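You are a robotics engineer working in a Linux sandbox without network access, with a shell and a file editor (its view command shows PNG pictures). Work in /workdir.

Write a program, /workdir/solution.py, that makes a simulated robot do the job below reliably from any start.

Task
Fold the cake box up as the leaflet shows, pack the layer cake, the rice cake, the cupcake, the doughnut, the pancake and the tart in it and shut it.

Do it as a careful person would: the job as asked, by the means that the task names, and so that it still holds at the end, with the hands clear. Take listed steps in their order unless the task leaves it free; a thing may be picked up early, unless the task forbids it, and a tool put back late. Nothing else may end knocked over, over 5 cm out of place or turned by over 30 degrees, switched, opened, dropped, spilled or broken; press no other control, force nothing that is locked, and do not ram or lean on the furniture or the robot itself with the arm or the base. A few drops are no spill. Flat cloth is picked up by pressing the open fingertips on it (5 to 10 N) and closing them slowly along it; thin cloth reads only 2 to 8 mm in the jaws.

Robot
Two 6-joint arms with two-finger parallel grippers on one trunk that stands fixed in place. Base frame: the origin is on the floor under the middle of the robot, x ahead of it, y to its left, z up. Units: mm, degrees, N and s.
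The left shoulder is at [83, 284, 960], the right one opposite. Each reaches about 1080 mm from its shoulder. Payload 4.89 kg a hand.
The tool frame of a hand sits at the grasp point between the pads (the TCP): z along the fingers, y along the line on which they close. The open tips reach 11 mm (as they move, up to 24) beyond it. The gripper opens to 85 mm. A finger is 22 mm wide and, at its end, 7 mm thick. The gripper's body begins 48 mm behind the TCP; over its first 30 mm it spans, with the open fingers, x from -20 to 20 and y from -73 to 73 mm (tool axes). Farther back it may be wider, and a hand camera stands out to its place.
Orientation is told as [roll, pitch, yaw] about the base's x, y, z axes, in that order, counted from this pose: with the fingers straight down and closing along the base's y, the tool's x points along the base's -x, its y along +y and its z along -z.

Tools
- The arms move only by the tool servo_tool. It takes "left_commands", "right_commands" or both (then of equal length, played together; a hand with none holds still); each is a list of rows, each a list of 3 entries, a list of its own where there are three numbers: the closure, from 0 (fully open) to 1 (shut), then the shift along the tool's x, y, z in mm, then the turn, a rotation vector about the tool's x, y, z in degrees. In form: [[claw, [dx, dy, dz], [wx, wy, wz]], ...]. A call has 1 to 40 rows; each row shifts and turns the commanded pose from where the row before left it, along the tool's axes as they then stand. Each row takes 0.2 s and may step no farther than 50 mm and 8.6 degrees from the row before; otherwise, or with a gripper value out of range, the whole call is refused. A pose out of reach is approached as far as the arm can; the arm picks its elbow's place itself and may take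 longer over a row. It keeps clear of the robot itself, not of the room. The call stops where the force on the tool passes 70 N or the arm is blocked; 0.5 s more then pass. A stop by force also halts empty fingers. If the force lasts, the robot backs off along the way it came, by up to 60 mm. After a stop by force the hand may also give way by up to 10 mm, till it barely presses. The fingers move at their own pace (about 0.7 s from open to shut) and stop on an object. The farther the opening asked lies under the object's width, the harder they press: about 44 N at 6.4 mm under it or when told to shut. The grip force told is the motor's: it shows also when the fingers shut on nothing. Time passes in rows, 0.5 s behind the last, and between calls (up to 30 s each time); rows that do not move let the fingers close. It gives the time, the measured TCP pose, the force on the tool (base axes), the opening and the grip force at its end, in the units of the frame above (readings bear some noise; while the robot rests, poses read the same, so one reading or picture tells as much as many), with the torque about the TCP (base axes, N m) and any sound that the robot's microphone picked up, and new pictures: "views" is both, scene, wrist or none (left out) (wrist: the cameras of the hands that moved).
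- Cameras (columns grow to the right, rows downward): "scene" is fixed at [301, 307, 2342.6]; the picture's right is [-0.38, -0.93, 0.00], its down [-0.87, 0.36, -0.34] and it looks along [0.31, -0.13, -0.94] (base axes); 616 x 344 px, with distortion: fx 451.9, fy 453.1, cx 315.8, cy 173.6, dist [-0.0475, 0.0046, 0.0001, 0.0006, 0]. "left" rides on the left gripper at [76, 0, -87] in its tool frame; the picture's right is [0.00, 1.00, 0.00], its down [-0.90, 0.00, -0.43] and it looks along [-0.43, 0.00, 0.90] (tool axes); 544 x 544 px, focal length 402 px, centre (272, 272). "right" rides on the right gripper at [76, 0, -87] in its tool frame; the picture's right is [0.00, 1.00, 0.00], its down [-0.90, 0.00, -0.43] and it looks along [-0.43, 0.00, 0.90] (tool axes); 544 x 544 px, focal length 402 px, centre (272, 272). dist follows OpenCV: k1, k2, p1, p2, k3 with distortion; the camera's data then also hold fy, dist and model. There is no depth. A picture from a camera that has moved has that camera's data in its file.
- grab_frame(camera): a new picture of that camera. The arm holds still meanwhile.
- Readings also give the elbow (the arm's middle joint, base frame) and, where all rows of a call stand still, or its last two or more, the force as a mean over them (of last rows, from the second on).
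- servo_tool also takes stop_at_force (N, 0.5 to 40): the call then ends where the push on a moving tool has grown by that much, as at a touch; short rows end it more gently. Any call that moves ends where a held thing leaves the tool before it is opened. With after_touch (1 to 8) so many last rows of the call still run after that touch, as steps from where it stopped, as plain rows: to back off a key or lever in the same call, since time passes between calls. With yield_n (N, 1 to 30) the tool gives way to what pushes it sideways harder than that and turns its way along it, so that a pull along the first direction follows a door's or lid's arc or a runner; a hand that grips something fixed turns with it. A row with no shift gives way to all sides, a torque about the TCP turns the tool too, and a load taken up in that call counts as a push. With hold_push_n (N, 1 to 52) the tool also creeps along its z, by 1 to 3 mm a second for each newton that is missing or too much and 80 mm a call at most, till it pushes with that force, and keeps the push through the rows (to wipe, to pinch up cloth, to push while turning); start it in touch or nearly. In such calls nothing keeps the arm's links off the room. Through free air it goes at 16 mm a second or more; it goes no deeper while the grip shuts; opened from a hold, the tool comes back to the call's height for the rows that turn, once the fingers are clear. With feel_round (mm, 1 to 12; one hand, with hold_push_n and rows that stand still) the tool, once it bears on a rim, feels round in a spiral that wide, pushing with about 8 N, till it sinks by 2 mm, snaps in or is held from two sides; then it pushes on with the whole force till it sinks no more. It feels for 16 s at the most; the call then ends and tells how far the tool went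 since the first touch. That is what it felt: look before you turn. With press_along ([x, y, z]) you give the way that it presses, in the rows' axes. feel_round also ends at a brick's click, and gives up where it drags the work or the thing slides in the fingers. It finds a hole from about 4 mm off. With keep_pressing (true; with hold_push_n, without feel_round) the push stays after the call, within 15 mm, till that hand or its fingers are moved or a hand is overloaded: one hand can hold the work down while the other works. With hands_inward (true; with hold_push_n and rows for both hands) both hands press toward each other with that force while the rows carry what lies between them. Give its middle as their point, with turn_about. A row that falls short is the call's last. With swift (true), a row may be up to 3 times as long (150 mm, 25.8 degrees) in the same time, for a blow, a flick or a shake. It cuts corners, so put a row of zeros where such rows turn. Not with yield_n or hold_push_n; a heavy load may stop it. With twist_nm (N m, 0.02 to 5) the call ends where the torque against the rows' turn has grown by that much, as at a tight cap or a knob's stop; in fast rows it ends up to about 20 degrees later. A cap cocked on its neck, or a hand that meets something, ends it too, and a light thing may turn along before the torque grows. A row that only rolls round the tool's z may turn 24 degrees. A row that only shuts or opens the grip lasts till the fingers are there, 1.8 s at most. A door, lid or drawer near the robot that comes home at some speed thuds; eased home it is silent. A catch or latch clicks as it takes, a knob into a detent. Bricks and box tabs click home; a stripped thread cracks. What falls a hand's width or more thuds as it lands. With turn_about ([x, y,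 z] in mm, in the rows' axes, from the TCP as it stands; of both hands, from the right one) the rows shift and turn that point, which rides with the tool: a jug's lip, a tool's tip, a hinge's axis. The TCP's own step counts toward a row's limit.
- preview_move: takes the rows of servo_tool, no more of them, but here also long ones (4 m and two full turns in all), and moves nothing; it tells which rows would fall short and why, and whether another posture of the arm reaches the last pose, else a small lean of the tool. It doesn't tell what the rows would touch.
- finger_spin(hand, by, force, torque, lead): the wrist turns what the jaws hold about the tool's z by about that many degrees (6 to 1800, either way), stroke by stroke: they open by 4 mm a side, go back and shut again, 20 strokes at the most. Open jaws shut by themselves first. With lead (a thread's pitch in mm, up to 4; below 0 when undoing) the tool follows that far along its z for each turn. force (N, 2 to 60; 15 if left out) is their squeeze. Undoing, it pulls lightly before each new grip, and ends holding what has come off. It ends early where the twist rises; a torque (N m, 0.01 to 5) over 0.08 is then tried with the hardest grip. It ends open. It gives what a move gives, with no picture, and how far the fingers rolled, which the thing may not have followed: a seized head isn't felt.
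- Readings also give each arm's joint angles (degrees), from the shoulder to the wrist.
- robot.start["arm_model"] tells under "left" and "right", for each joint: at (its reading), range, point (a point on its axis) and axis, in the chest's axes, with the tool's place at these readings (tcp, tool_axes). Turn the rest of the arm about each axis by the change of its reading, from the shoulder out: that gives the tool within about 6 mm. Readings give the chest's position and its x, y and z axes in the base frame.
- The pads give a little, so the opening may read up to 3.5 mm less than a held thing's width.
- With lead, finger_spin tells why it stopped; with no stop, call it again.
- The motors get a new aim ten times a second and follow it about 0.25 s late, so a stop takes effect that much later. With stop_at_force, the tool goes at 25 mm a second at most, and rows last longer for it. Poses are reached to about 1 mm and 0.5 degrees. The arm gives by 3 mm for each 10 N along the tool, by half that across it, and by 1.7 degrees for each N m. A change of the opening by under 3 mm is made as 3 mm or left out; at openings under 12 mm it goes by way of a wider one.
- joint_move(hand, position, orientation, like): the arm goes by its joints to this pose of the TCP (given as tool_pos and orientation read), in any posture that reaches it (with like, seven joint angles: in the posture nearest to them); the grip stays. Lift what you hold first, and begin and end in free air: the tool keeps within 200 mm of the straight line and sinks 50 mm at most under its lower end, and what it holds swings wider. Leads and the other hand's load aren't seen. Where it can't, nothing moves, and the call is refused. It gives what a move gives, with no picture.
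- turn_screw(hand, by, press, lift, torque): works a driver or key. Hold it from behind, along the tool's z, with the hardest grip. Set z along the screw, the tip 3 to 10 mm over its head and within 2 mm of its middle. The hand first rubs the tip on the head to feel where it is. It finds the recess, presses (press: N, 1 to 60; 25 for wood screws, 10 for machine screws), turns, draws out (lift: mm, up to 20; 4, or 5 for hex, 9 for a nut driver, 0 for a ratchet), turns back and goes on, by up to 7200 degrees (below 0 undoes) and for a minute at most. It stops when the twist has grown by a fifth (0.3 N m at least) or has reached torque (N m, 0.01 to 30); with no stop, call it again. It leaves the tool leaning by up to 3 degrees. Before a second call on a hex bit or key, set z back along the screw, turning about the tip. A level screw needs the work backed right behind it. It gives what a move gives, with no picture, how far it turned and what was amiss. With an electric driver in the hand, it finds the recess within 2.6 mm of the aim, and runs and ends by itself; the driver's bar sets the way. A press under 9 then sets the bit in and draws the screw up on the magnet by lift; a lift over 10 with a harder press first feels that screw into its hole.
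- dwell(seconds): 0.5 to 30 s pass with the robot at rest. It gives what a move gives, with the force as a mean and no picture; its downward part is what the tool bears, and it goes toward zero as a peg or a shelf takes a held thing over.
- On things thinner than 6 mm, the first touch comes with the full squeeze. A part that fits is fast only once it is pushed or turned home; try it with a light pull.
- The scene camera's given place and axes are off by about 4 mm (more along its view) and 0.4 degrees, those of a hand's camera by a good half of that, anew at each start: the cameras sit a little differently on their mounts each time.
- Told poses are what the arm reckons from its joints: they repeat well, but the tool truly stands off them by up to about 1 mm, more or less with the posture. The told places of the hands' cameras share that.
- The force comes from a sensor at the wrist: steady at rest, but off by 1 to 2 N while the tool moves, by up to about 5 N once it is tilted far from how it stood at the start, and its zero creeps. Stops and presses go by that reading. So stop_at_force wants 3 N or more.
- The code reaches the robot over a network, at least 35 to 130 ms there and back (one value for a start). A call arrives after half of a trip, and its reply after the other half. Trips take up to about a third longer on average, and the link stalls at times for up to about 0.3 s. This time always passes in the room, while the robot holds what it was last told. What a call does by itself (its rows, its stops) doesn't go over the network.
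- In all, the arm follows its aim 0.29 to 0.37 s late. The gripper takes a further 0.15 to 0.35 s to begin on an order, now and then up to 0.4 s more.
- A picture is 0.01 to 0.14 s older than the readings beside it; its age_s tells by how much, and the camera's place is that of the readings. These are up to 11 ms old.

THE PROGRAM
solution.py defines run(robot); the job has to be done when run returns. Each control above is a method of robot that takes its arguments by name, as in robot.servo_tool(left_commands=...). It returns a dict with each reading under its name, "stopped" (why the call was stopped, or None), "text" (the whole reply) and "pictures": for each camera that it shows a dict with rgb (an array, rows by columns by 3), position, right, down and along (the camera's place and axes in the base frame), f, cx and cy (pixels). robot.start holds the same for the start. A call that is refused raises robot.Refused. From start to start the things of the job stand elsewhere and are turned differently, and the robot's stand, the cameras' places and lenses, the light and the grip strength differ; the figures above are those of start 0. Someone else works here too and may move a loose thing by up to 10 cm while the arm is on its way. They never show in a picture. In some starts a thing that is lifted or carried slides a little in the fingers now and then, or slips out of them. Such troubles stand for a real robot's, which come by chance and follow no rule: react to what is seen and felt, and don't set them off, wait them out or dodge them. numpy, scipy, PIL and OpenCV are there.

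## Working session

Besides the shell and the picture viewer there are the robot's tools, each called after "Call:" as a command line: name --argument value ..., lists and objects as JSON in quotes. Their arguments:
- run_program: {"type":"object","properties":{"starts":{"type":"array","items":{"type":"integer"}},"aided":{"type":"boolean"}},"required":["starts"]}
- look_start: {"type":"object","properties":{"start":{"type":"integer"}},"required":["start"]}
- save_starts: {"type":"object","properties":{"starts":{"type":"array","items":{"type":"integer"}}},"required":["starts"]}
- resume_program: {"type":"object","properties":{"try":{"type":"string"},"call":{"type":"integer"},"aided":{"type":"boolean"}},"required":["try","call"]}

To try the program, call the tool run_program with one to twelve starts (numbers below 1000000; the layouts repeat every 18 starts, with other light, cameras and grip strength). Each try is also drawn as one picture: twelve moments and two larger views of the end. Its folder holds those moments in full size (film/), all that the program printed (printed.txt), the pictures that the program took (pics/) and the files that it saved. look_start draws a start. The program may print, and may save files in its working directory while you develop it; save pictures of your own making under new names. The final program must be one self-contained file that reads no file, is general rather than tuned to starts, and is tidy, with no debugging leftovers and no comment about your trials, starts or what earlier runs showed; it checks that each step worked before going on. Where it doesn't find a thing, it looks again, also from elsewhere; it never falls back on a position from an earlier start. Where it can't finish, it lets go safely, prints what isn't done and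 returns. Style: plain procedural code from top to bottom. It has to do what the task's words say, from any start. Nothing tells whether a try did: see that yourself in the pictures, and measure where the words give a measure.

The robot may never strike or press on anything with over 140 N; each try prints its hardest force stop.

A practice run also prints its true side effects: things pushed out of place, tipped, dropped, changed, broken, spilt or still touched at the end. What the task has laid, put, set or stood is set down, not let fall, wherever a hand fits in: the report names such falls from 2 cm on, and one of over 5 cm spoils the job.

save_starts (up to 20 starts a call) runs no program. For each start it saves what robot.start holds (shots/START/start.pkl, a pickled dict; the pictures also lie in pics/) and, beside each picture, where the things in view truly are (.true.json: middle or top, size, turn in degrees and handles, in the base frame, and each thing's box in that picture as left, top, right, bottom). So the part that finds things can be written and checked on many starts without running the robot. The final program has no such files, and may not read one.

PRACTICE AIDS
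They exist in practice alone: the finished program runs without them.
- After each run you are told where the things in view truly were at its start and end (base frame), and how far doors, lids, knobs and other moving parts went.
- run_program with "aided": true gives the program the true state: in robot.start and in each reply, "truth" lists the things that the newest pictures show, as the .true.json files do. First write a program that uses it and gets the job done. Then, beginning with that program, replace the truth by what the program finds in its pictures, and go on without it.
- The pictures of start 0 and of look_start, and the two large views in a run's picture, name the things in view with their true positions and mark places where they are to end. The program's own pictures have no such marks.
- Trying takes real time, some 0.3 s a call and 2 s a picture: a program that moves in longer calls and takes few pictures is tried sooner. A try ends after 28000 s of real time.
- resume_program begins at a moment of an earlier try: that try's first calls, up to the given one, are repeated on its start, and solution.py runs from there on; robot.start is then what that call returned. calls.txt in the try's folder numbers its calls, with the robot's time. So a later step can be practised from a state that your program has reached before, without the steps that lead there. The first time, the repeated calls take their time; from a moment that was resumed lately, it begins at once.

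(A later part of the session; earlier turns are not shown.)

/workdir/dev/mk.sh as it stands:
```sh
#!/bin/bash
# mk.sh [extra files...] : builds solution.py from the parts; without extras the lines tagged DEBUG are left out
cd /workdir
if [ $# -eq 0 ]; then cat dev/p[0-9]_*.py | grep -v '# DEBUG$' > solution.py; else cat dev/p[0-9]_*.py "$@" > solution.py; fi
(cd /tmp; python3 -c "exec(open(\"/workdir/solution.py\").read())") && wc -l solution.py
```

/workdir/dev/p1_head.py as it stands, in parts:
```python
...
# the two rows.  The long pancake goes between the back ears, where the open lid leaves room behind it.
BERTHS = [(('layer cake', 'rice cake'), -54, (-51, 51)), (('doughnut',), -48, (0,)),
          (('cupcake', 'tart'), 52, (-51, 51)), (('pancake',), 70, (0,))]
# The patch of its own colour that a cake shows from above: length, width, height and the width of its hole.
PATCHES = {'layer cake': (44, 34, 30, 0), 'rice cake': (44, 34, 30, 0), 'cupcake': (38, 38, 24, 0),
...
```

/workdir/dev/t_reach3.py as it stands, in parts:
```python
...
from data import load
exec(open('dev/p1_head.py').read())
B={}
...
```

Call:
run_program --starts '[31,26,18,34,22,20,29,19]' --aided true

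```text
start 31: the program ran to its end; ended at 871 s after 399 calls; force stops 0; side effects: none; picture: runs/077_start31/film.png
truly, at the start (base frame, mm): cake box middle [810.0, -118.0, 741.0], turned 175.0 degrees; layer cake middle [727.0, 442.0, 765.0], turned -142.0 degrees; cake box inside top [810.0, -119.0, 743.0], turned 175.0 degrees; rice cake middle [1038.0, -536.0, 765.0], turned 120.0 degrees; cupcake middle [768.0, 367.0, 767.0], turned -154.0 degrees; doughnut middle [959.0, -566.0, 760.0], turned 108.0 degrees; pancake middle [808.0, 292.0, 761.0], turned -139.0 degrees; tart middle [879.0, -596.0, 761.0], turned 123.0 degrees; leaf board middle [768.0, 367.0, 745.0], turned -149.0 degrees; cake box right front ear middle [700.0, 0.0, 741.0], turned to -0.0 degrees (shut 90.0, open 0.0); cake box inner wall middle [825.0, 42.0, 741.0], turned to 0.0 degrees (shut 90.0, open 0.0); cake box wall top middle [822.0, 15.0, 741.0], turned to -0.0 degrees (shut 90.0, open 0.0); cake box front wall middle [820.0, -12.0, 741.0], turned to -0.0 degrees (shut 90.0, open 0.0)
truly, at the end (base frame, mm): cake box inside top [707.0, 58.0, 743.0], turned 180.0 degrees; leaf board middle [767.0, 367.0, 745.0], turned -149.0 degrees; cake box wall top middle [707.0, 138.0, 789.0], turned to 93.3 degrees (shut 90.0, open 0.0); cake box front wall middle [707.0, 141.0, 766.0], turned to 89.4 degrees (shut 90.0, open 0.0); cake box back wall middle [706.0, -23.0, 766.0], turned to 87.6 degrees (shut 90.0, open 0.0); cake box inner wall middle [707.0, 134.0, 766.0], turned to 85.8 degrees (shut 90.0, open 0.0); cake box right front ear middle [640.0, 138.0, 765.0], turned to 89.6 degrees (shut 90.0, open 0.0); cake box lid flap middle [707.0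, 130.0, 765.0], turned to 85.3 degrees (shut 90.0, open 0.0); cake box right back ear middle [637.0, -18.0, 765.0], turned to 91.0 degrees (shut 90.0, open 0.0); cake box lid middle [707.0, 53.0, 787.0], turned to 94.3 degrees (shut 90.0, open 0.0); cake box right lid wing middle [616.0, 56.0, 768.0], turned to 95.3 degrees (shut 90.0, open 0.0); cake box right side middle [610.0, 60.0, 766.0], turned to 90.1 degrees (shut 90.0, open 0.0); cake box left lid wing middle [797.0, 54.0, 768.0], turned to 94.9 degrees (shut 90.0, open 0.0); cake box left side middle [803.0, 59.0, 766.0], turned to 89.7 degrees (shut 90.0, open 0.0)
truly, parts that move: cake box right front ear turns from 90 (shut) to 0 (open) degrees: -0 at the start, -35.6 to 156.7 on the way, 89.6 at the end; cake box inner wall turns from 90 (shut) to 0 (open) degrees: 0 at the start, 0 to 108.7 on the way, 85.8 at the end; cake box wall top turns from 90 (shut) to 0 (open) degrees: -0 at the start, -0 to 98.1 on the way, 93.3 at the end; cake box front wall turns from 90 (shut) to 0 (open) degrees: -0 at the start, -0 to 90.5 on the way, 89.4 at the end; cake box right back ear turns from 90 (shut) to 0 (open) degrees: 0 at the start, -35.6 to 161.4 on the way, 91 at the end; cake box right side turns from 90 (shut) to 0 (open) degrees: 0 at the start, -0.2 to 148.4 on the way, 90.1 at the end; cake box right lid wing turns from 90 (shut) to 0 (open) degrees: 0 at the start, -0.8 to 162.7 on the way, 95.3 at the end; cake box back wall turns from 90 (shut) to 0 (open) degrees: -0 at the start, -0 to 90.7 on the way, 87.6 at the end
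The box is folded, packed and shut.

start 26: the program ran to its end; ended at 850 s after 385 calls; force stops 0; side effects: none; picture: runs/077_start26/film.png
truly, at the start (base frame, mm): cake box middle [846.0, 41.0, 741.0], turned 156.0 degrees; layer cake middle [799.0, 515.0, 765.0], turned -168.0 degrees; cake box inside top [846.0, 39.0, 743.0], turned 156.0 degrees; rice cake middle [879.0, -502.0, 765.0], turned 12.0 degrees; cupcake middle [803.0, 430.0, 767.0], turned -180.0 degrees; doughnut middle [876.0, -417.0, 760.0], turned 0.0 degrees; pancake middle [807.0, 345.0, 761.0], turned -165.0 degrees; tart middle [873.0, -332.0, 761.0], turned 15.0 degrees; cake box lid flap middle [723.0, -235.0, 741.0], turned to 0.0 degrees (shut 90.0, open 0.0); cake box right lid wing middle [660.0, -105.0, 741.0], turned to 0.0 degrees (shut 90.0, open 0.0); cake box lid middle [762.0, -148.0, 741.0], turned to -0.0 degrees (shut 90.0, open 0.0); cake box right front ear middle [780.0, 188.0, 741.0], turned to -0.0 degrees (shut 90.0, open 0.0); leaf board middle [803.0, 430.0, 745.0], turned -175.0 degrees; cake box right back ear middle [693.0, -6.0, 741.0], turned to 0.0 degrees (shut 90.0, open 0.0); cake box right side middle [736.0, 90.0, 741.0], turned to 0.0 degrees (shut 90.0, open 0.0); cake box left lid wing middle [862.0, -195.0, 741.0], turned to 0.0 degrees (shut 90.0, open 0.0)
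truly, at the end (base frame, mm): cake box inside top [807.0, 74.0, 743.0], turned 180.0 degrees; leaf board middle [803.0, 430.0, 745.0], turned -175.0 degrees; leaf board middle [876.0, -417.0, 745.0], turned 5.0 degrees; cake box wall top middle [808.0, 155.0, 789.0], turned to 91.7 degrees (shut 90.0, open 0.0); cake box front wall middle [808.0, 158.0, 766.0], turned to 89.4 degrees (shut 90.0, open 0.0); cake box back wall middle [806.0, -7.0, 766.0], turned to 87.5 degrees (shut 90.0, open 0.0); cake box inner wall middle [808.0, 151.0, 766.0], turned to 87.4 degrees (shut 90.0, open 0.0); cake box right front ear middle [740.0, 155.0, 766.0], turned to 89.6 degrees (shut 90.0, open 0.0); cake box lid flap middle [808.0, 146.0, 767.0], turned to 86.0 degrees (shut 90.0, open 0.0); cake box right back ear middle [737.0, -2.0, 766.0], turned to 89.4 degrees (shut 90.0, open 0.0); cake box lid middle [807.0, 69.0, 788.0], turned to 93.6 degrees (shut 90.0, open 0.0); cake box right lid wing middle [716.0, 72.0, 770.0], turned to 94.2 degrees (shut 90.0, open 0.0); cake box right side middle [710.0, 77.0, 766.0], turned to 89.6 degrees (shut 90.0, open 0.0); cake box left lid wing middle [897.0, 71.0, 770.0], turned to 95.4 degrees (shut 90.0, open 0.0); cake box left side middle [904.0, 75.0, 766.0], turned to 89.4 degrees (shut 90.0, open 0.0)
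truly, parts that move: cake box lid flap turns from 90 (shut) to 0 (open) degrees: 0 at the start, 0 to 103.7 on the way, 86 at the end; cake box right lid wing turns from 90 (shut) to 0 (open) degrees: 0 at the start, -0.2 to 161 on the way, 94.2 at the end; cake box lid turns from 90 (shut) to 0 (open) degrees: -0 at the start, -1.2 to 93.6 on the way, 93.6 at the end; cake box right front ear turns from 90 (shut) to 0 (open) degrees: -0 at the start, -27.8 to 158.9 on the way, 89.6 at the end; cake box right back ear turns from 90 (shut) to 0 (open) degrees: 0 at the start, -27.8 to 160.6 on the way, 89.4 at the end; cake box right side turns from 90 (shut) to 0 (open) degrees: 0 at the start, -0.4 to 146.1 on the way, 89.6 at the end; cake box left lid wing turns from 90 (shut) to 0 (open) degrees: 0 at the start, 0 to 163.7 on the way, 95.4 at the end; cake box back wall turns from 90 (shut) to 0 (open) degrees: -0 at the start, -0 to 90.7 on the way, 87.5 at the end
The box is folded, packed and shut.

start 18: the program ran to its end; ended at 870 s after 401 calls; force stops 0; side effects: none; picture: runs/077_start18/film.png
truly, at the start (base frame, mm): cake box middle [842.0, 8.0, 741.0], turned 17.0 degrees; layer cake middle [879.0, 631.0, 765.0], turned 155.0 degrees; cake box inside top [841.0, 10.0, 743.0], turned 17.0 degrees; rice cake middle [758.0, -331.0, 765.0], turned -52.0 degrees; cupcake middle [831.0, 561.0, 767.0], turned 143.0 degrees; doughnut middle [833.0, -290.0, 760.0], turned -64.0 degrees; pancake middle [782.0, 491.0, 761.0], turned 158.0 degrees; tart middle [908.0, -250.0, 761.0], turned -49.0 degrees; cake box lid flap middle [751.0, 297.0, 741.0], turned to 0.0 degrees (shut 90.0, open 0.0); cake box left front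 ear middle [759.0, -130.0, 741.0], turned to -0.0 degrees (shut 90.0, open 0.0); cake box left lid wing middle [674.0, 175.0, 741.0], turned to 0.0 degrees (shut 90.0, open 0.0); cake box left side middle [727.0, -28.0, 741.0], turned to 0.0 degrees (shut 90.0, open 0.0); cake box lid middle [780.0, 205.0, 741.0], turned to 0.0 degrees (shut 90.0, open 0.0); leaf board middle [833.0, -290.0, 745.0], turned -59.0 degrees; cake box left back ear middle [695.0, 72.0, 741.0], turned to 0.0 degrees (shut 90.0, open 0.0); cake box front wall middle [873.0, -93.0, 741.0], turned to -0.0 degrees (shut 90.0, open 0.0)
truly, at the end (base frame, mm): cake box middle [709.0, -58.0, 741.0], turned 2.0 degrees; layer cake middle [759.0, -88.0, 758.0], turned 92.0 degrees; cake box inside top [709.0, -57.0, 743.0], turned 2.0 degrees; rice cake middle [657.0, -91.0, 758.0], turned -88.0 degrees; cupcake middle [655.0, -28.0, 760.0], turned 135.0 degrees; doughnut middle [710.0, -83.0, 753.0], turned -71.0 degrees; pancake middle [706.0, -13.0, 754.0], turned 92.0 degrees; tart middle [760.0, -26.0, 754.0], turned -59.0 degrees; leaf board middle [833.0, -290.0, 745.0], turned -59.0 degrees; cake box wall top middle [711.0, -137.0, 789.0], turned to 90.7 degrees (shut 90.0, open 0.0); cake box front wall middle [711.0, -140.0, 766.0], turned to 89.4 degrees (shut 90.0, open 0.0); cake box inner wall middle [711.0, -133.0, 766.0], turned to 88.5 degrees (shut 90.0, open 0.0); cake box back wall middle [706.0, 24.0, 766.0], turned to 87.6 degrees (shut 90.0, open 0.0); cake box lid flap middle [710.0, -129.0, 764.0], turned to 85.3 degrees (shut 90.0, open 0.0); cake box left back ear middle [637.0, 18.0, 766.0], turned to 89.4 degrees (shut 90.0, open 0.0); cake box right back ear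 middle [776.0, 22.0, 766.0], turned to 89.4 degrees (shut 90.0, open 0.0)
truly, parts that move: cake box lid flap turns from 90 (shut) to 0 (open) degrees: 0 at the start, 0 to 104.9 on the way, 85.3 at the end; cake box left front ear turns from 90 (shut) to 0 (open) degrees: -0 at the start, -38.3 to 157.4 on the way, 89.6 at the end; cake box left lid wing turns from 90 (shut) to 0 (open) degrees: 0 at the start, -0.3 to 162.6 on the way, 95 at the end; cake box left side turns from 90 (shut) to 0 (open) degrees: 0 at the start, -0.1 to 149 on the way, 89.6 at the end; cake box lid turns from 90 (shut) to 0 (open) degrees: 0 at the start, -1.3 to 94.4 on the way, 94.4 at the end; cake box left back ear turns from 90 (shut) to 0 (open) degrees: 0 at the start, -38.2 to 161.1 on the way, 89.4 at the end; cake box front wall turns from 90 (shut) to 0 (open) degrees: -0 at the start, -0 to 90.5 on the way, 89.4 at the end; cake box back wall turns from 90 (shut) to 0 (open) degrees: -0 at the start, -0 to 90.7 on the way, 87.6 at the end
The box is folded, packed and shut.

start 34: the program ran to its end; ended at 857 s after 392 calls; force stops 0; side effects: none; picture: runs/077_start34/film.png
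truly, at the start (base frame, mm): cake box middle [822.0, -41.0, 741.0], turned 7.0 degrees; layer cake middle [873.0, 411.0, 765.0], turned -8.0 degrees; cake box inside top [822.0, -39.0, 743.0], turned 7.0 degrees; rice cake middle [876.0, -476.0, 765.0], turned -12.0 degrees; cupcake middle [899.0, 492.0, 767.0], turned -20.0 degrees; doughnut middle [907.0, -397.0, 760.0], turned -24.0 degrees; pancake middle [925.0, 573.0, 761.0], turned -5.0 degrees; tart middle [938.0, -318.0, 761.0], turned -9.0 degrees; cake box left front ear middle [716.0, -163.0, 741.0], turned to -0.0 degrees (shut 90.0, open 0.0); cake box inner wall middle [843.0, -200.0, 741.0], turned to 0.0 degrees (shut 90.0, open 0.0); cake box wall top middle [839.0, -173.0, 741.0], turned to -0.0 degrees (shut 90.0, open 0.0); cake box left side middle [702.0, -56.0, 741.0], turned to 0.0 degrees (shut 90.0, open 0.0); cake box front wall middle [836.0, -146.0, 741.0], turned to -0.0 degrees (shut 90.0, open 0.0); cake box left lid wing middle [686.0, 153.0, 741.0], turned to 0.0 degrees (shut 90.0, open 0.0); cake box left back ear middle [689.0, 48.0, 741.0], turned to 0.0 degrees (shut 90.0, open 0.0); cake box lid flap middle [783.0, 259.0, 741.0], turned to 0.0 degrees (shut 90.0, open 0.0)
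truly, at the end (base frame, mm): cake box middle [707.0, -66.0, 741.0], turned 1.0 degrees; layer cake middle [658.0, -98.0, 758.0], turned -89.0 degrees; cake box inside top [707.0, -65.0, 743.0], turned 1.0 degrees; rice cake middle [755.0, -96.0, 758.0], turned -89.0 degrees; cupcake middle [657.0, -36.0, 760.0], turned -23.0 degrees; doughnut middle [707.0, -91.0, 753.0], turned -25.0 degrees; pancake middle [707.0, -23.0, 754.0], turned -89.0 degrees; tart middle [757.0, -35.0, 754.0], turned -13.0 degrees; cake box wall top middle [709.0, -145.0, 789.0], turned to 94.0 degrees (shut 90.0, open 0.0); leaf board middle [907.0, -397.0, 745.0], turned -19.0 degrees; cake box front wall middle [709.0, -148.0, 766.0], turned to 89.4 degrees (shut 90.0, open 0.0); cake box inner wall middle [709.0, -141.0, 765.0], turned to 85.1 degrees (shut 90.0, open 0.0); cake box back wall middle [706.0, 16.0, 766.0], turned to 87.5 degrees (shut 90.0, open 0.0); cake box lid flap middle [709.0, -137.0, 765.0], turned to 85.3 degrees (shut 90.0, open 0.0); cake box left back ear middle [637.0, 11.0, 765.0], turned to 89.4 degrees (shut 90.0, open 0.0); cake box right back ear middle [776.0, 13.0, 766.0], turned to 89.4 degrees (shut 90.0, open 0.0)
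truly, parts that move: cake box left front ear turns from 90 (shut) to 0 (open) degrees: -0 at the start, -39.9 to 158.2 on the way, 89.6 at the end; cake box inner wall turns from 90 (shut) to 0 (open) degrees: 0 at the start, 0 to 109.5 on the way, 85.1 at the end; cake box wall top turns from 90 (shut) to 0 (open) degrees: -0 at the start, -0 to 98.2 on the way, 94 at the end; cake box left side turns from 90 (shut) to 0 (open) degrees: 0 at the start, 0 to 149.4 on the way, 90.1 at the end; cake box front wall turns from 90 (shut) to 0 (open) degrees: -0 at the start, -0 to 90.5 on the way, 89.4 at the end; cake box left lid wing turns from 90 (shut) to 0 (open) degrees: 0 at the start, -0.1 to 162.3 on the way, 94.9 at the end; cake box left back ear turns from 90 (shut) to 0 (open) degrees: 0 at the start, -39.8 to 160.7 on the way, 89.4 at the end; cake box lid flap turns from 90 (shut) to 0 (open) degrees: 0 at the start, 0 to 106.1 on the way, 85.3 at the end
The box is folded, packed and shut.

start 22: the program ran to its end; ended at 909 s after 411 calls; force stops 0; side effects: none; picture: runs/077_start22/film.png
truly, at the start (base frame, mm): cake box middle [738.0, 53.0, 741.0], turned 171.0 degrees; layer cake middle [756.0, 562.0, 765.0], turned -133.0 degrees; cake box inside top [737.0, 51.0, 743.0], turned 171.0 degrees; rice cake middle [827.0, -518.0, 765.0], turned 7.0 degrees; cupcake middle [807.0, 494.0, 767.0], turned -145.0 degrees; doughnut middle [831.0, -433.0, 760.0], turned -5.0 degrees; pancake middle [858.0, 426.0, 761.0], turned -130.0 degrees; tart middle [834.0, -348.0, 761.0], turned 10.0 degrees; cake box right lid wing middle [596.0, -137.0, 741.0], turned to 0.0 degrees (shut 90.0, open 0.0); cake box lid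 middle [705.0, -151.0, 741.0], turned to -0.0 degrees (shut 90.0, open 0.0); cake box lid flap middle [690.0, -246.0, 741.0], turned to 0.0 degrees (shut 90.0, open 0.0); cake box right back ear middle [602.0, -33.0, 741.0], turned to 0.0 degrees (shut 90.0, open 0.0); cake box back wall middle [721.0, -52.0, 741.0], turned to -0.0 degrees (shut 90.0, open 0.0); cake box right front ear middle [635.0, 177.0, 741.0], turned to -0.0 degrees (shut 90.0, open 0.0); cake box left lid wing middle [814.0, -172.0, 741.0], turned to 0.0 degrees (shut 90.0, open 0.0); cake box inner wall middle [763.0, 211.0, 741.0], turned to -0.0 degrees (shut 90.0, open 0.0)
truly, at the end (base frame, mm): cake box middle [709.0, 60.0, 741.0], turned 178.0 degrees; cake box inside top [709.0, 59.0, 743.0], turned 178.0 degrees; leaf board middle [807.0, 494.0, 745.0], turned -140.0 degrees; cake box wall top middle [712.0, 139.0, 790.0], turned to 89.9 degrees (shut 90.0, open 0.0); leaf board middle [831.0, -433.0, 745.0], turned 0.0 degrees; cake box front wall middle [712.0, 142.0, 766.0], turned to 89.4 degrees (shut 90.0, open 0.0); cake box back wall middle [705.0, -22.0, 766.0], turned to 87.8 degrees (shut 90.0, open 0.0); cake box inner wall middle [712.0, 135.0, 766.0], turned to 89.3 degrees (shut 90.0, open 0.0); cake box right front ear middle [644.0, 141.0, 766.0], turned to 89.6 degrees (shut 90.0, open 0.0); cake box lid flap middle [711.0, 131.0, 765.0], turned to 85.8 degrees (shut 90.0, open 0.0); cake box right back ear middle [636.0, -14.0, 766.0], turned to 92.4 degrees (shut 90.0, open 0.0); cake box lid middle [708.0, 53.0, 787.0], turned to 93.9 degrees (shut 90.0, open 0.0); cake box right lid wing middle [618.0, 60.0, 769.0], turned to 95.5 degrees (shut 90.0, open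 0.0); cake box right side middle [612.0, 64.0, 766.0], turned to 89.6 degrees (shut 90.0, open 0.0); cake box left lid wing middle [799.0, 52.0, 769.0], turned to 95.2 degrees (shut 90.0, open 0.0); cake box left side middle [805.0, 56.0, 766.0], turned to 89.6 degrees (shut 90.0, open 0.0)
truly, parts that move: cake box right lid wing turns from 90 (shut) to 0 (open) degrees: 0 at the start, -0.1 to 162.8 on the way, 95.5 at the end; cake box lid turns from 90 (shut) to 0 (open) degrees: -0 at the start, -1.3 to 93.9 on the way, 93.9 at the end; cake box lid flap turns from 90 (shut) to 0 (open) degrees: 0 at the start, 0 to 102.7 on the way, 85.8 at the end; cake box right back ear turns from 90 (shut) to 0 (open) degrees: 0 at the start, -37.6 to 160.9 on the way, 92.4 at the end; cake box back wall turns from 90 (shut) to 0 (open) degrees: -0 at the start, -0 to 90.7 on the way, 87.8 at the end; cake box right front ear turns from 90 (shut) to 0 (open) degrees: -0 at the start, -37.7 to 156.2 on the way, 89.6 at the end; cake box left lid wing turns from 90 (shut) to 0 (open) degrees: 0 at the start, 0 to 162.4 on the way, 95.2 at the end; cake box inner wall turns from 90 (shut) to 0 (open) degrees: -0 at the start, -0 to 108.7 on the way, 89.3 at the end
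The box is folded, packed and shut.

start 20: the program ran to its end; ended at 854 s after 396 calls; force stops 0; side effects: none; picture: runs/077_start20/film.png
truly, at the start (base frame, mm): cake box middle [838.0, 115.0, 741.0], turned 154.0 degrees; layer cake middle [810.0, 428.0, 765.0], turned -34.0 degrees; cake box inside top [837.0, 114.0, 743.0], turned 154.0 degrees; rice cake middle [746.0, -427.0, 765.0], turned -20.0 degrees; cupcake middle [868.0, 490.0, 767.0], turned -46.0 degrees; doughnut middle [788.0, -353.0, 760.0], turned -32.0 degrees; pancake middle [927.0, 552.0, 761.0], turned -31.0 degrees; tart middle [829.0, -278.0, 761.0], turned -17.0 degrees; cake box right front ear middle [777.0, 264.0, 741.0], turned to -0.0 degrees (shut 90.0, open 0.0); cake box lid flap middle [706.0, -157.0, 741.0], turned to 0.0 degrees (shut 90.0, open 0.0); cake box right side middle [729.0, 168.0, 741.0], turned to 0.0 degrees (shut 90.0, open 0.0); leaf board middle [788.0, -353.0, 745.0], turned -27.0 degrees; cake box front wall middle [884.0, 210.0, 741.0], turned to -0.0 degrees (shut 90.0, open 0.0); cake box wall top middle [896.0, 235.0, 741.0], turned to -0.0 degrees (shut 90.0, open 0.0); cake box inner wall middle [908.0, 259.0, 741.0], turned to 0.0 degrees (shut 90.0, open 0.0); cake box right lid wing middle [647.0, -25.0, 741.0], turned to 0.0 degrees (shut 90.0, open 0.0)
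truly, at the end (base frame, mm): cake box middle [757.0, 125.0, 741.0], turned 180.0 degrees; cake box inside top [757.0, 124.0, 743.0], turned 180.0 degrees; leaf board middle [868.0, 490.0, 745.0], turned -41.0 degrees; leaf board middle [788.0, -353.0, 745.0], turned -27.0 degrees; cake box wall top middle [758.0, 204.0, 790.0], turned to 90.5 degrees (shut 90.0, open 0.0); cake box front wall middle [758.0, 207.0, 766.0], turned to 89.4 degrees (shut 90.0, open 0.0); cake box back wall middle [757.0, 43.0, 766.0], turned to 87.6 degrees (shut 90.0, open 0.0); cake box inner wall middle [758.0, 200.0, 766.0], turned to 88.7 degrees (shut 90.0, open 0.0); cake box right front ear middle [690.0, 204.0, 766.0], turned to 89.6 degrees (shut 90.0, open 0.0); cake box lid flap middle [758.0, 196.0, 766.0], turned to 85.9 degrees (shut 90.0, open 0.0); cake box right back ear middle [687.0, 47.0, 766.0], turned to 89.4 degrees (shut 90.0, open 0.0); cake box lid middle [757.0, 118.0, 788.0], turned to 93.8 degrees (shut 90.0, open 0.0); cake box right lid wing middle [667.0, 122.0, 769.0], turned to 96.4 degrees (shut 90.0, open 0.0); cake box right side middle [660.0, 126.0, 766.0], turned to 89.5 degrees (shut 90.0, open 0.0); cake box left lid wing middle [848.0, 121.0, 769.0], turned to 94.8 degrees (shut 90.0, open 0.0); cake box left side middle [854.0, 125.0, 766.0], turned to 89.5 degrees (shut 90.0, open 0.0)
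truly, parts that move: cake box right front ear turns from 90 (shut) to 0 (open) degrees: -0 at the start, -31.3 to 156.1 on the way, 89.6 at the end; cake box lid flap turns from 90 (shut) to 0 (open) degrees: 0 at the start, 0 to 105.3 on the way, 85.9 at the end; cake box right side turns from 90 (shut) to 0 (open) degrees: 0 at the start, -0.7 to 147.4 on the way, 89.5 at the end; cake box front wall turns from 90 (shut) to 0 (open) degrees: -0 at the start, -0 to 90.5 on the way, 89.4 at the end; cake box wall top turns from 90 (shut) to 0 (open) degrees: -0 at the start, -0 to 97.9 on the way, 90.5 at the end; cake box inner wall turns from 90 (shut) to 0 (open) degrees: 0 at the start, 0 to 109.2 on the way, 88.7 at the end; cake box right lid wing turns from 90 (shut) to 0 (open) degrees: 0 at the start, -0.2 to 165 on the way, 96.4 at the end; cake box right back ear turns from 90 (shut) to 0 (open) degrees: 0 at the start, -31.3 to 159.2 on the way, 89.4 at the end
The box is folded, packed and shut.

start 29: the program ran to its end; ended at 852 s after 400 calls; force stops 0; side effects: none; picture: runs/077_start29/film.png
truly, at the start (base frame, mm): cake box middle [819.0, -74.0, 741.0], turned 5.0 degrees; layer cake middle [748.0, 389.0, 765.0], turned -114.0 degrees; cake box inside top [819.0, -72.0, 743.0], turned 5.0 degrees; rice cake middle [804.0, -566.0, 765.0], turned 22.0 degrees; cupcake middle [819.0, 342.0, 767.0], turned -126.0 degrees; doughnut middle [786.0, -483.0, 760.0], turned 10.0 degrees; pancake middle [889.0, 294.0, 761.0], turned -111.0 degrees; tart middle [768.0, -400.0, 761.0], turned 25.0 degrees; cake box left lid wing middle [692.0, 126.0, 741.0], turned to 0.0 degrees (shut 90.0, open 0.0); cake box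 lid flap middle [794.0, 227.0, 741.0], turned to 0.0 degrees (shut 90.0, open 0.0); cake box left front ear middle [708.0, -191.0, 741.0], turned to -0.0 degrees (shut 90.0, open 0.0); leaf board middle [819.0, 342.0, 745.0], turned -121.0 degrees; cake box lid middle [802.0, 132.0, 741.0], turned to 0.0 degrees (shut 90.0, open 0.0); cake box left back ear middle [690.0, 21.0, 741.0], turned to 0.0 degrees (shut 90.0, open 0.0); cake box left side middle [699.0, -84.0, 741.0], turned to 0.0 degrees (shut 90.0, open 0.0); cake box inner wall middle [832.0, -233.0, 741.0], turned to 0.0 degrees (shut 90.0, open 0.0)
truly, at the end (base frame, mm): cake box middle [706.0, -71.0, 741.0], turned 0.0 degrees; layer cake middle [654.0, -101.0, 758.0], turned -91.0 degrees; cake box inside top [706.0, -69.0, 743.0], turned 0.0 degrees; rice cake middle [755.0, -103.0, 758.0], turned 89.0 degrees; cupcake middle [758.0, -40.0, 760.0], turned -121.0 degrees; doughnut middle [706.0, -96.0, 753.0], turned 14.0 degrees; pancake middle [707.0, -26.0, 754.0], turned -90.0 degrees; tart middle [655.0, -41.0, 754.0], turned 22.0 degrees; leaf board middle [786.0, -483.0, 745.0], turned 15.0 degrees; leaf board middle [819.0, 342.0, 745.0], turned -121.0 degrees; cake box wall top middle [706.0, -149.0, 789.0], turned to 92.4 degrees (shut 90.0, open 0.0); cake box front wall middle [706.0, -153.0, 766.0], turned to 89.4 degrees (shut 90.0, open 0.0); cake box inner wall middle [706.0, -145.0, 766.0], turned to 86.7 degrees (shut 90.0, open 0.0); cake box back wall middle [707.0, 12.0, 766.0], turned to 87.5 degrees (shut 90.0, open 0.0); cake box lid flap middle [706.0, -141.0, 765.0], turned to 85.5 degrees (shut 90.0, open 0.0); cake box left back ear middle [637.0, 8.0, 766.0],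 turned to 89.4 degrees (shut 90.0, open 0.0)
truly, parts that move: cake box left lid wing turns from 90 (shut) to 0 (open) degrees: 0 at the start, -1 to 162.5 on the way, 95.1 at the end; cake box lid flap turns from 90 (shut) to 0 (open) degrees: 0 at the start, 0 to 103.2 on the way, 85.5 at the end; cake box left front ear turns from 90 (shut) to 0 (open) degrees: -0 at the start, -29.4 to 154.1 on the way, 89.6 at the end; cake box lid turns from 90 (shut) to 0 (open) degrees: 0 at the start, -1.2 to 94.2 on the way, 94.2 at the end; cake box left back ear turns from 90 (shut) to 0 (open) degrees: 0 at the start, -29.4 to 160.4 on the way, 89.4 at the end; cake box left side turns from 90 (shut) to 0 (open) degrees: 0 at the start, -0.3 to 147 on the way, 89.8 at the end; cake box inner wall turns from 90 (shut) to 0 (open) degrees: 0 at the start, 0 to 109.1 on the way, 86.7 at the end; cake box front wall turns from 90 (shut) to 0 (open) degrees: -0 at the start, -0 to 90.5 on the way, 89.4 at the end
The box is folded, packed and shut.

start 19: the program ran to its end; ended at 847 s after 389 calls; force stops 0; side effects: none; picture: runs/077_start19/film.png
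truly, at the start (base frame, mm): cake box middle [784.0, 136.0, 741.0], turned 169.0 degrees; layer cake middle [862.0, 413.0, 765.0], turned 65.0 degrees; cake box inside top [783.0, 134.0, 743.0], turned 169.0 degrees; rice cake middle [798.0, -318.0, 765.0], turned -73.0 degrees; cupcake middle [792.0, 461.0, 767.0], turned 53.0 degrees; doughnut middle [882.0, -307.0, 760.0], turned -85.0 degrees; pancake middle [722.0, 510.0, 761.0], turned 68.0 degrees; tart middle [967.0, -296.0, 761.0], turned -70.0 degrees; cake box right front ear middle [685.0, 264.0, 741.0], turned to -0.0 degrees (shut 90.0, open 0.0); leaf board middle [792.0, 461.0, 745.0], turned 58.0 degrees; cake box inner wall middle [813.0, 293.0, 741.0], turned to 0.0 degrees (shut 90.0, open 0.0); cake box wall top middle [808.0, 267.0, 741.0], turned to -0.0 degrees (shut 90.0, open 0.0); cake box front wall middle [803.0, 240.0, 741.0], turned to -0.0 degrees (shut 90.0, open 0.0); cake box right side middle [665.0, 158.0, 741.0], turned to 0.0 degrees (shut 90.0, open 0.0)
truly, at the end (base frame, mm): cake box inside top [705.0, 73.0, 743.0], turned 180.0 degrees; leaf board middle [793.0, 462.0, 745.0], turned 58.0 degrees; cake box wall top middle [705.0, 153.0, 789.0], turned to 93.4 degrees (shut 90.0, open 0.0); leaf board middle [882.0, -307.0, 745.0], turned -80.0 degrees; cake box front wall middle [705.0, 156.0, 766.0], turned to 89.4 degrees (shut 90.0, open 0.0); cake box back wall middle [705.0, -8.0, 766.0], turned to 87.9 degrees (shut 90.0, open 0.0); cake box inner wall middle [705.0, 149.0, 766.0], turned to 85.8 degrees (shut 90.0, open 0.0); cake box right front ear middle [638.0, 153.0, 766.0], turned to 89.6 degrees (shut 90.0, open 0.0); cake box lid flap middle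 [705.0, 145.0, 765.0], turned to 85.7 degrees (shut 90.0, open 0.0); cake box right back ear middle [635.0, -2.0, 766.0], turned to 93.1 degrees (shut 90.0, open 0.0); cake box lid middle [705.0, 68.0, 787.0], turned to 94.0 degrees (shut 90.0, open 0.0); cake box right lid wing middle [615.0, 70.0, 768.0], turned to 95.2 degrees (shut 90.0, open 0.0); cake box right side middle [609.0, 75.0, 766.0], turned to 89.9 degrees (shut 90.0, open 0.0); cake box left lid wing middle [795.0, 70.0, 768.0], turned to 96.3 degrees (shut 90.0, open 0.0); cake box left side middle [802.0, 74.0, 766.0], turned to 89.7 degrees (shut 90.0, open 0.0)
truly, parts that move: cake box right front ear turns from 90 (shut) to 0 (open) degrees: -0 at the start, -32.6 to 159.8 on the way, 89.6 at the end; cake box inner wall turns from 90 (shut) to 0 (open) degrees: 0 at the start, 0 to 109.5 on the way, 85.8 at the end; cake box wall top turns from 90 (shut) to 0 (open) degrees: -0 at the start, -0 to 97.9 on the way, 93.4 at the end; cake box front wall turns from 90 (shut) to 0 (open) degrees: -0 at the start, -0 to 90.5 on the way, 89.4 at the end; cake box right side turns from 90 (shut) to 0 (open) degrees: 0 at the start, -0.5 to 147.7 on the way, 89.9 at the end; cake box lid flap turns from 90 (shut) to 0 (open) degrees: 0 at the start, 0 to 103.9 on the way, 85.7 at the end; cake box right back ear turns from 90 (shut) to 0 (open) degrees: 0 at the start, -32.5 to 162.4 on the way, 93.1 at the end; cake box right lid wing turns from 90 (shut) to 0 (open) degrees: 0 at the start, 0 to 162.3 on the way, 95.2 at the end
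The box is folded, packed and shut.
```

```bash
cd /workdir && for s in 31 26 18 34 22 20 29 19; do echo "== $s"; grep -E "^pack_cake" runs/077_start$s/trace.txt | tail -1 | cut -c1-200; grep -c "^pick" runs/077_start$s/trace.txt; python3 - <<EOF
import re
L=[l for l in open('runs/077_start$s/log.txt') if 'look_over_' in l or 'locate' in l]
out=[]
for l in L:
    m=re.search(r'\[([^\]]*)\]',l); v=' '.join(m.group(1).split())
    if not out or out[-1][1]!=v: out.append((l.split()[0],v))
print([o for o in out if int(o[0])>195])
EOF
done; grep -E "^(pick|set_down|holding|pack_cake)" runs/077_start22/trace.txt | cut -c1-150 | tail -48
```

```text
== 31
pack_cake #369 lay[-52. -32.  18.] ric[ 50. -33.  18.] cup[-51.  31.  20.] dou[  1. -25.  13.] pan[-0. 43. 14.] tar[53. 29. 14.]
6
[('197', '643. -56. -1.'), ('203', '707. -53. 1.'), ('321', '707. -55. 1.')]
== 26
pack_cake #355 lay[-51. -33.  18.] ric[ 51. -32.  18.] cup[-54.  30.  20.] dou[  1. -25.  13.] pan[ 1. 44. 14.] tar[51. 31. 14.]
6
[('199', '807. -73. 0.')]
== 18
pack_cake #371 lay[ 50. -31.  18.] ric[-52. -32.  18.] cup[-52.  31.  20.] dou[  1. -25.  13.] pan[-1. 45. 14.] tar[53. 31. 14.]
6
[('201', '708. -53. 1.'), ('316', '708. -54. 1.')]
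== 34
pack_cake #362 lay[-51. -31.  18.] ric[ 47. -32.  18.] cup[-49.  32.  20.] dou[ -0. -25.  13.] pan[ 2. 44. 14.] tar[51. 30. 14.]
6
[('196', '647. -66. -1.'), ('202', '707. -63. 1.')]
== 22
pack_cake #381 lay[-51. -31.  18.] ric[ 51. -32.  18.] cup[-53.  32.  20.] dou[  2. -23.  13.] pan[-1. 45. 14.] tar[52. 31. 14.]
6
[('218', '649. -61. 0.'), ('224', '708. -57. 2.'), ('318', '709. -58. 2.')]
== 20
pack_cake #366 lay[ 51. -30.  18.] ric[-50. -31.  18.] cup[49. 33. 20.] dou[  2. -24.  13.] pan[-2. 46. 14.] tar[-48.  31.  14.]
6
[('197', '699. -125. -2.'), ('203', '757. -123. 0.')]
== 29
pack_cake #370 lay[-52. -31.  18.] ric[ 49. -33.  18.] cup[51. 31. 20.] dou[  0. -26.  13.] pan[ 0. 44. 14.] tar[-52.  29.  14.]
6
[('209', '649. -65. -2.'), ('215', '706. -64. 0.'), ('311', '706. -66. 0.')]
== 19
pack_cake #359 lay[ 50. -32.  18.] ric[-52. -32.  18.] cup[-51.  31.  20.] dou[ -1. -26.  13.] pan[ 1. 44. 14.] tar[50. 30. 14.]
6
[('199', '706. -71. 0.')]
holding #242 True sq1.0 gap42.3
holding #245 True sq0.7 gap42.3
pick #245 layer cake F (array([-51., -32.,  15.]), np.float64(21.7)) gap42.3 sq0.7
holding #247 True sq0.6 gap42.3
holding #249 True sq1.1 gap42.3
set_down #250 True [-50.8 -32.4  14.7]
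pack_cake #257 layer cake true(array([-1.8, -0.1, 18. ]), 0, -91.0)
holding #266 True sq1.1 gap41.6
holding #267 True sq0.9 gap41.6
pick #267 rice cake L (array([ 51., -32.,  15.]), np.float64(22.1)) gap41.6 sq0.9
holding #268 True sq0.9 gap41.6
holding #269 True sq1.0 gap41.6
set_down #270 True [ 50.6 -32.5  15.6]
pack_cake #277 rice cake true(array([ 1.2, -0.2, 18. ]), 0, 88.0)
holding #286 True sq1.2 gap39.9
holding #288 True sq1.1 gap39.9
pick #288 cupcake F (array([-51.,  31.,  11.]), np.float64(17.8)) gap39.9 sq1.1
holding #289 True sq1.0 gap39.9
holding #290 True sq1.6 gap39.9
set_down #291 True [-51.5  30.8  10.4]
pack_cake #298 cupcake true(array([-2.2,  0.8, 20. ]), 0, -154.0)
holding #308 True sq1.2 gap44.8
holding #310 True sq1.1 gap44.8
pick #310 doughnut L (array([  0. , -24.9,   5.5]), np.float64(12.5)) gap44.8 sq1.1
holding #311 True sq0.9 gap44.8
holding #312 True sq1.2 gap44.8
set_down #313 True [  0.  -24.3   6.1]
pack_cake #320 doughnut true(array([-0.5,  0.6, 13. ]), 0, -5.0)
holding #331 True sq1.2 gap51.1
holding #332 True sq0.9 gap51.1
pick #332 pancake F (array([ 0. , 44. ,  5.5]), np.float64(12.2)) gap51.1 sq0.9
holding #333 True sq1.2 gap51.1
holding #334 True sq1.1 gap51.1
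set_down #335 True [-0.4 44.6  5.1]
pack_cake #342 pancake true(array([-0.8,  0.5, 14. ]), 0, -92.0)
holding #363 False sq0.3 gap42.3
holding #367 True sq1.5 gap41.6
holding #369 True sq0.8 gap41.6
pick #369 tart L (array([51., 30.,  8.]), np.float64(15.1)) gap41.6 sq0.8
holding #371 True sq0.7 gap41.6
holding #373 True sq1.0 gap41.6
set_down #374 True [50.6 30.   7.9]
pack_cake #381 tart true(array([ 0.8,  0.4, 14. ]), 0, 3.0)
pack_cake #381 lay[-51. -31.  18.] ric[ 51. -32.  18.] cup[-53.  32.  20.] dou[  2. -23.  13.] pan[-1. 45. 14.] tar[52. 31. 14.]
```

```bash
cd /workdir && python3 - <<'EOF'
p='dev/p1_head.py'; s=open(p).read()
a=s.index("BERTHS = "); b=s.index("# The patch of its own colour")
s=s[:a]+"""BERTHS = [(('layer cake', 'rice cake'), -56, (-51, 51)), (('cupcake',), -50, (0,)),
          (('doughnut', 'tart'), 52, (-53, 53)), (('pancake',), 63, (0,))]
"""+s[b:]
open(p,'w').write(s)
EOF
dev/mk.sh && python3 dev/t_plan2.py && dev/mk.sh dev/debug.py
```

```text
1161 solution.py
   repick layer cake -90.0 34 9.3
   repick rice cake -90.0 34 9.3
   repick cupcake 1.0 42 5.5
   repick doughnut -44.0 46.3 5.5
   repick pancake 0.0 52 0.5
   repick tart -44.0 44 6.3
 0 layL y 65 a0  w44 x 51 r52|ricF y 38 a0  w44 x-51 r53|cupL y 10 a0  w42 x  0 r31|douF y 10 a0  w46 x-53 r48|panL y 68 a0  w52 x  0 r261|tarF y 11 a0  w44 x 53 r82
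 1 layF y 25 a0  w44 x 51 r52|ricL y-17 a0  w44 x-51 r52|cupF y -3 a0  w42 x  0 r35|douL y -8 a0  w46 x-53 r59|panF y 22 a0  w52 x  0 r316|tarL y -8 a10 w44 x 53 r151
 2 layF y-56 a0  w44 x 51 r53|ricL y-70 a0  w44 x-51 r53|cupF y -5 a0  w42 x  0 r33|douL y -5 a0  w46 x-53 r23|panF y-59 a0  w52 x  0 r354|tarL y-10 a0  w44 x 53 r66
 3 layF y 39 a0  w44 x-51 r52|ricL y 49 a10 w44 x 51 r53|cupF y  3 a0  w42 x  0 r31|douL y  5 a0  w46 x 53 r24|panF y 36 a0  w52 x  0 r125|tarL y  1 a0  w44 x-53 r195
 4 layF y 43 a0  w44 x-51 r52|ricL y 83 a0  w44 x 51 r53|cupF y -6 a0  w42 x  0 r23|douL y  1 a0  w46 x-53 r19|panF y 40 a0  w52 x  0 r243|tarL y -5 a0  w44 x 53 r110
 5 layL y-17 a0  w44 x 51 r53|ricF y  4 a0  w44 x-51 r53|cupL y -8 a0  w42 x  0 r48|douF y -2 a0  w46 x-53 r56|panL y-14 a0  w52 x  0 r131|tarF y -2 a10 w44 x 53 r257
 6 layF y -5 a0  w44 x-51 r53|ricL y 63 a0  w44 x 51 r54|cupF y  1 a0  w42 x  0 r56|douL y  3 a0  w46 x-53 r18|panF y -8 a0  w52 x  0 r216|tarL y  9 a0  w44 x 53 r296
 7 layF y 79 a0  w44 x-51 r53|ricL y-67 a0  w44 x 51 r53|cupF y  1 a0  w42 x  0 r22|douL y  3 a0  w46 x 53 r21|panF y 76 a0  w52 x  0 r330|tarL y  8 a0  w44 x-53 r288
 8 layF y 78 a0  w44 x-51 r53|ricL y 78 a20 w44 x 51 r52|cupF y -1 a0  w42 x  0 r21|douL y -0 a0  w46 x-53 r19|panF y 75 a0  w52 x  0 r184|tarL y -6 a10 w44 x 53 r91
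 9 layF y-36 a0  w44 x 51 r53|ricL y-59 a0  w44 x-51 r53|cupF y -2 a0  w42 x  0 r44|douL y  0 a0  w46 x 53 r27|panF y-39 a0  w52 x  0 r226|tarL y  6 a0  w44 x-53 r246
10 layL y-23 a0  w44 x 51 r52|ricF y  6 a0  w44 x-51 r52|cupL y  6 a0  w42 x  0 r35|douF y  9 a0  w46 x-53 r50|panL y-20 a0  w52 x  0 r281|tarF y  8 a0  w44 x 53 r133
11 layL y-24 a0  w44 x-51 r53|ricF y-68 a0  w44 x 51 r52|cupL y -6 a0  w42 x  0 r42|douF y -5 a0  w46 x 53 r18|panL y-21 a0  w52 x  0 r64|tarF y  2 a0  w44 x-53 r211
12 layF y-10 a0  w44 x 51 r52|ricL y 17 a0  w44 x-51 r53|cupF y  6 a0  w42 x  0 r55|douL y  9 a0  w46 x-53 r49|panF y-13 a0  w52 x  0 r147|tarL y 10 a0  w44 x 53 r340
13 layF y 52 a0  w44 x-51 r53|ricL y-30 a30 w44 x 51 r52|cupF y  4 a0  w42 x  0 r24|douL y  9 a10 w46 x 53 r41|panF y 49 a0  w52 x  0 r105|tarL y 12 a0  w44 x-53 r365
14 layF y-59 a0  w44 x-51 r52|ricL y-73 a0  w44 x 51 r53|cupF y -5 a0  w42 x  0 r31|douL y -3 a0  w46 x-53 r22|panF y-62 a0  w52 x  0 r360|tarL y -8 a0  w44 x 53 r90
15 layF y-16 a0  w44 x 51 r53|ricL y 43 a0  w44 x-51 r53|cupF y -2 a0  w42 x  0 r56|douL y -2 a0  w46 x 53 r24|panF y-19 a0  w52 x  0 r229|tarL y -7 a0  w44 x-53 r120
16 layL y 82 a0  w44 x-51 r52|ricF y 78 a0  w44 x 51 r52|cupL y  5 a0  w42 x  0 r21|douF y  2 a0  w46 x-53 r19|panL y 85 a0  w52 x  0 r367|tarF y  7 a0  w44 x 53 r132
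17 layF y-48 a0  w44 x 51 r52|ricL y 77 a0  w44 x-51 r52|cupF y -7 a0  w42 x  0 r40|douL y  2 a0  w46 x-53 r19|panF y-51 a0  w52 x  0 r265|tarL y  8 a0  w44 x 53 r311
1289 solution.py
```

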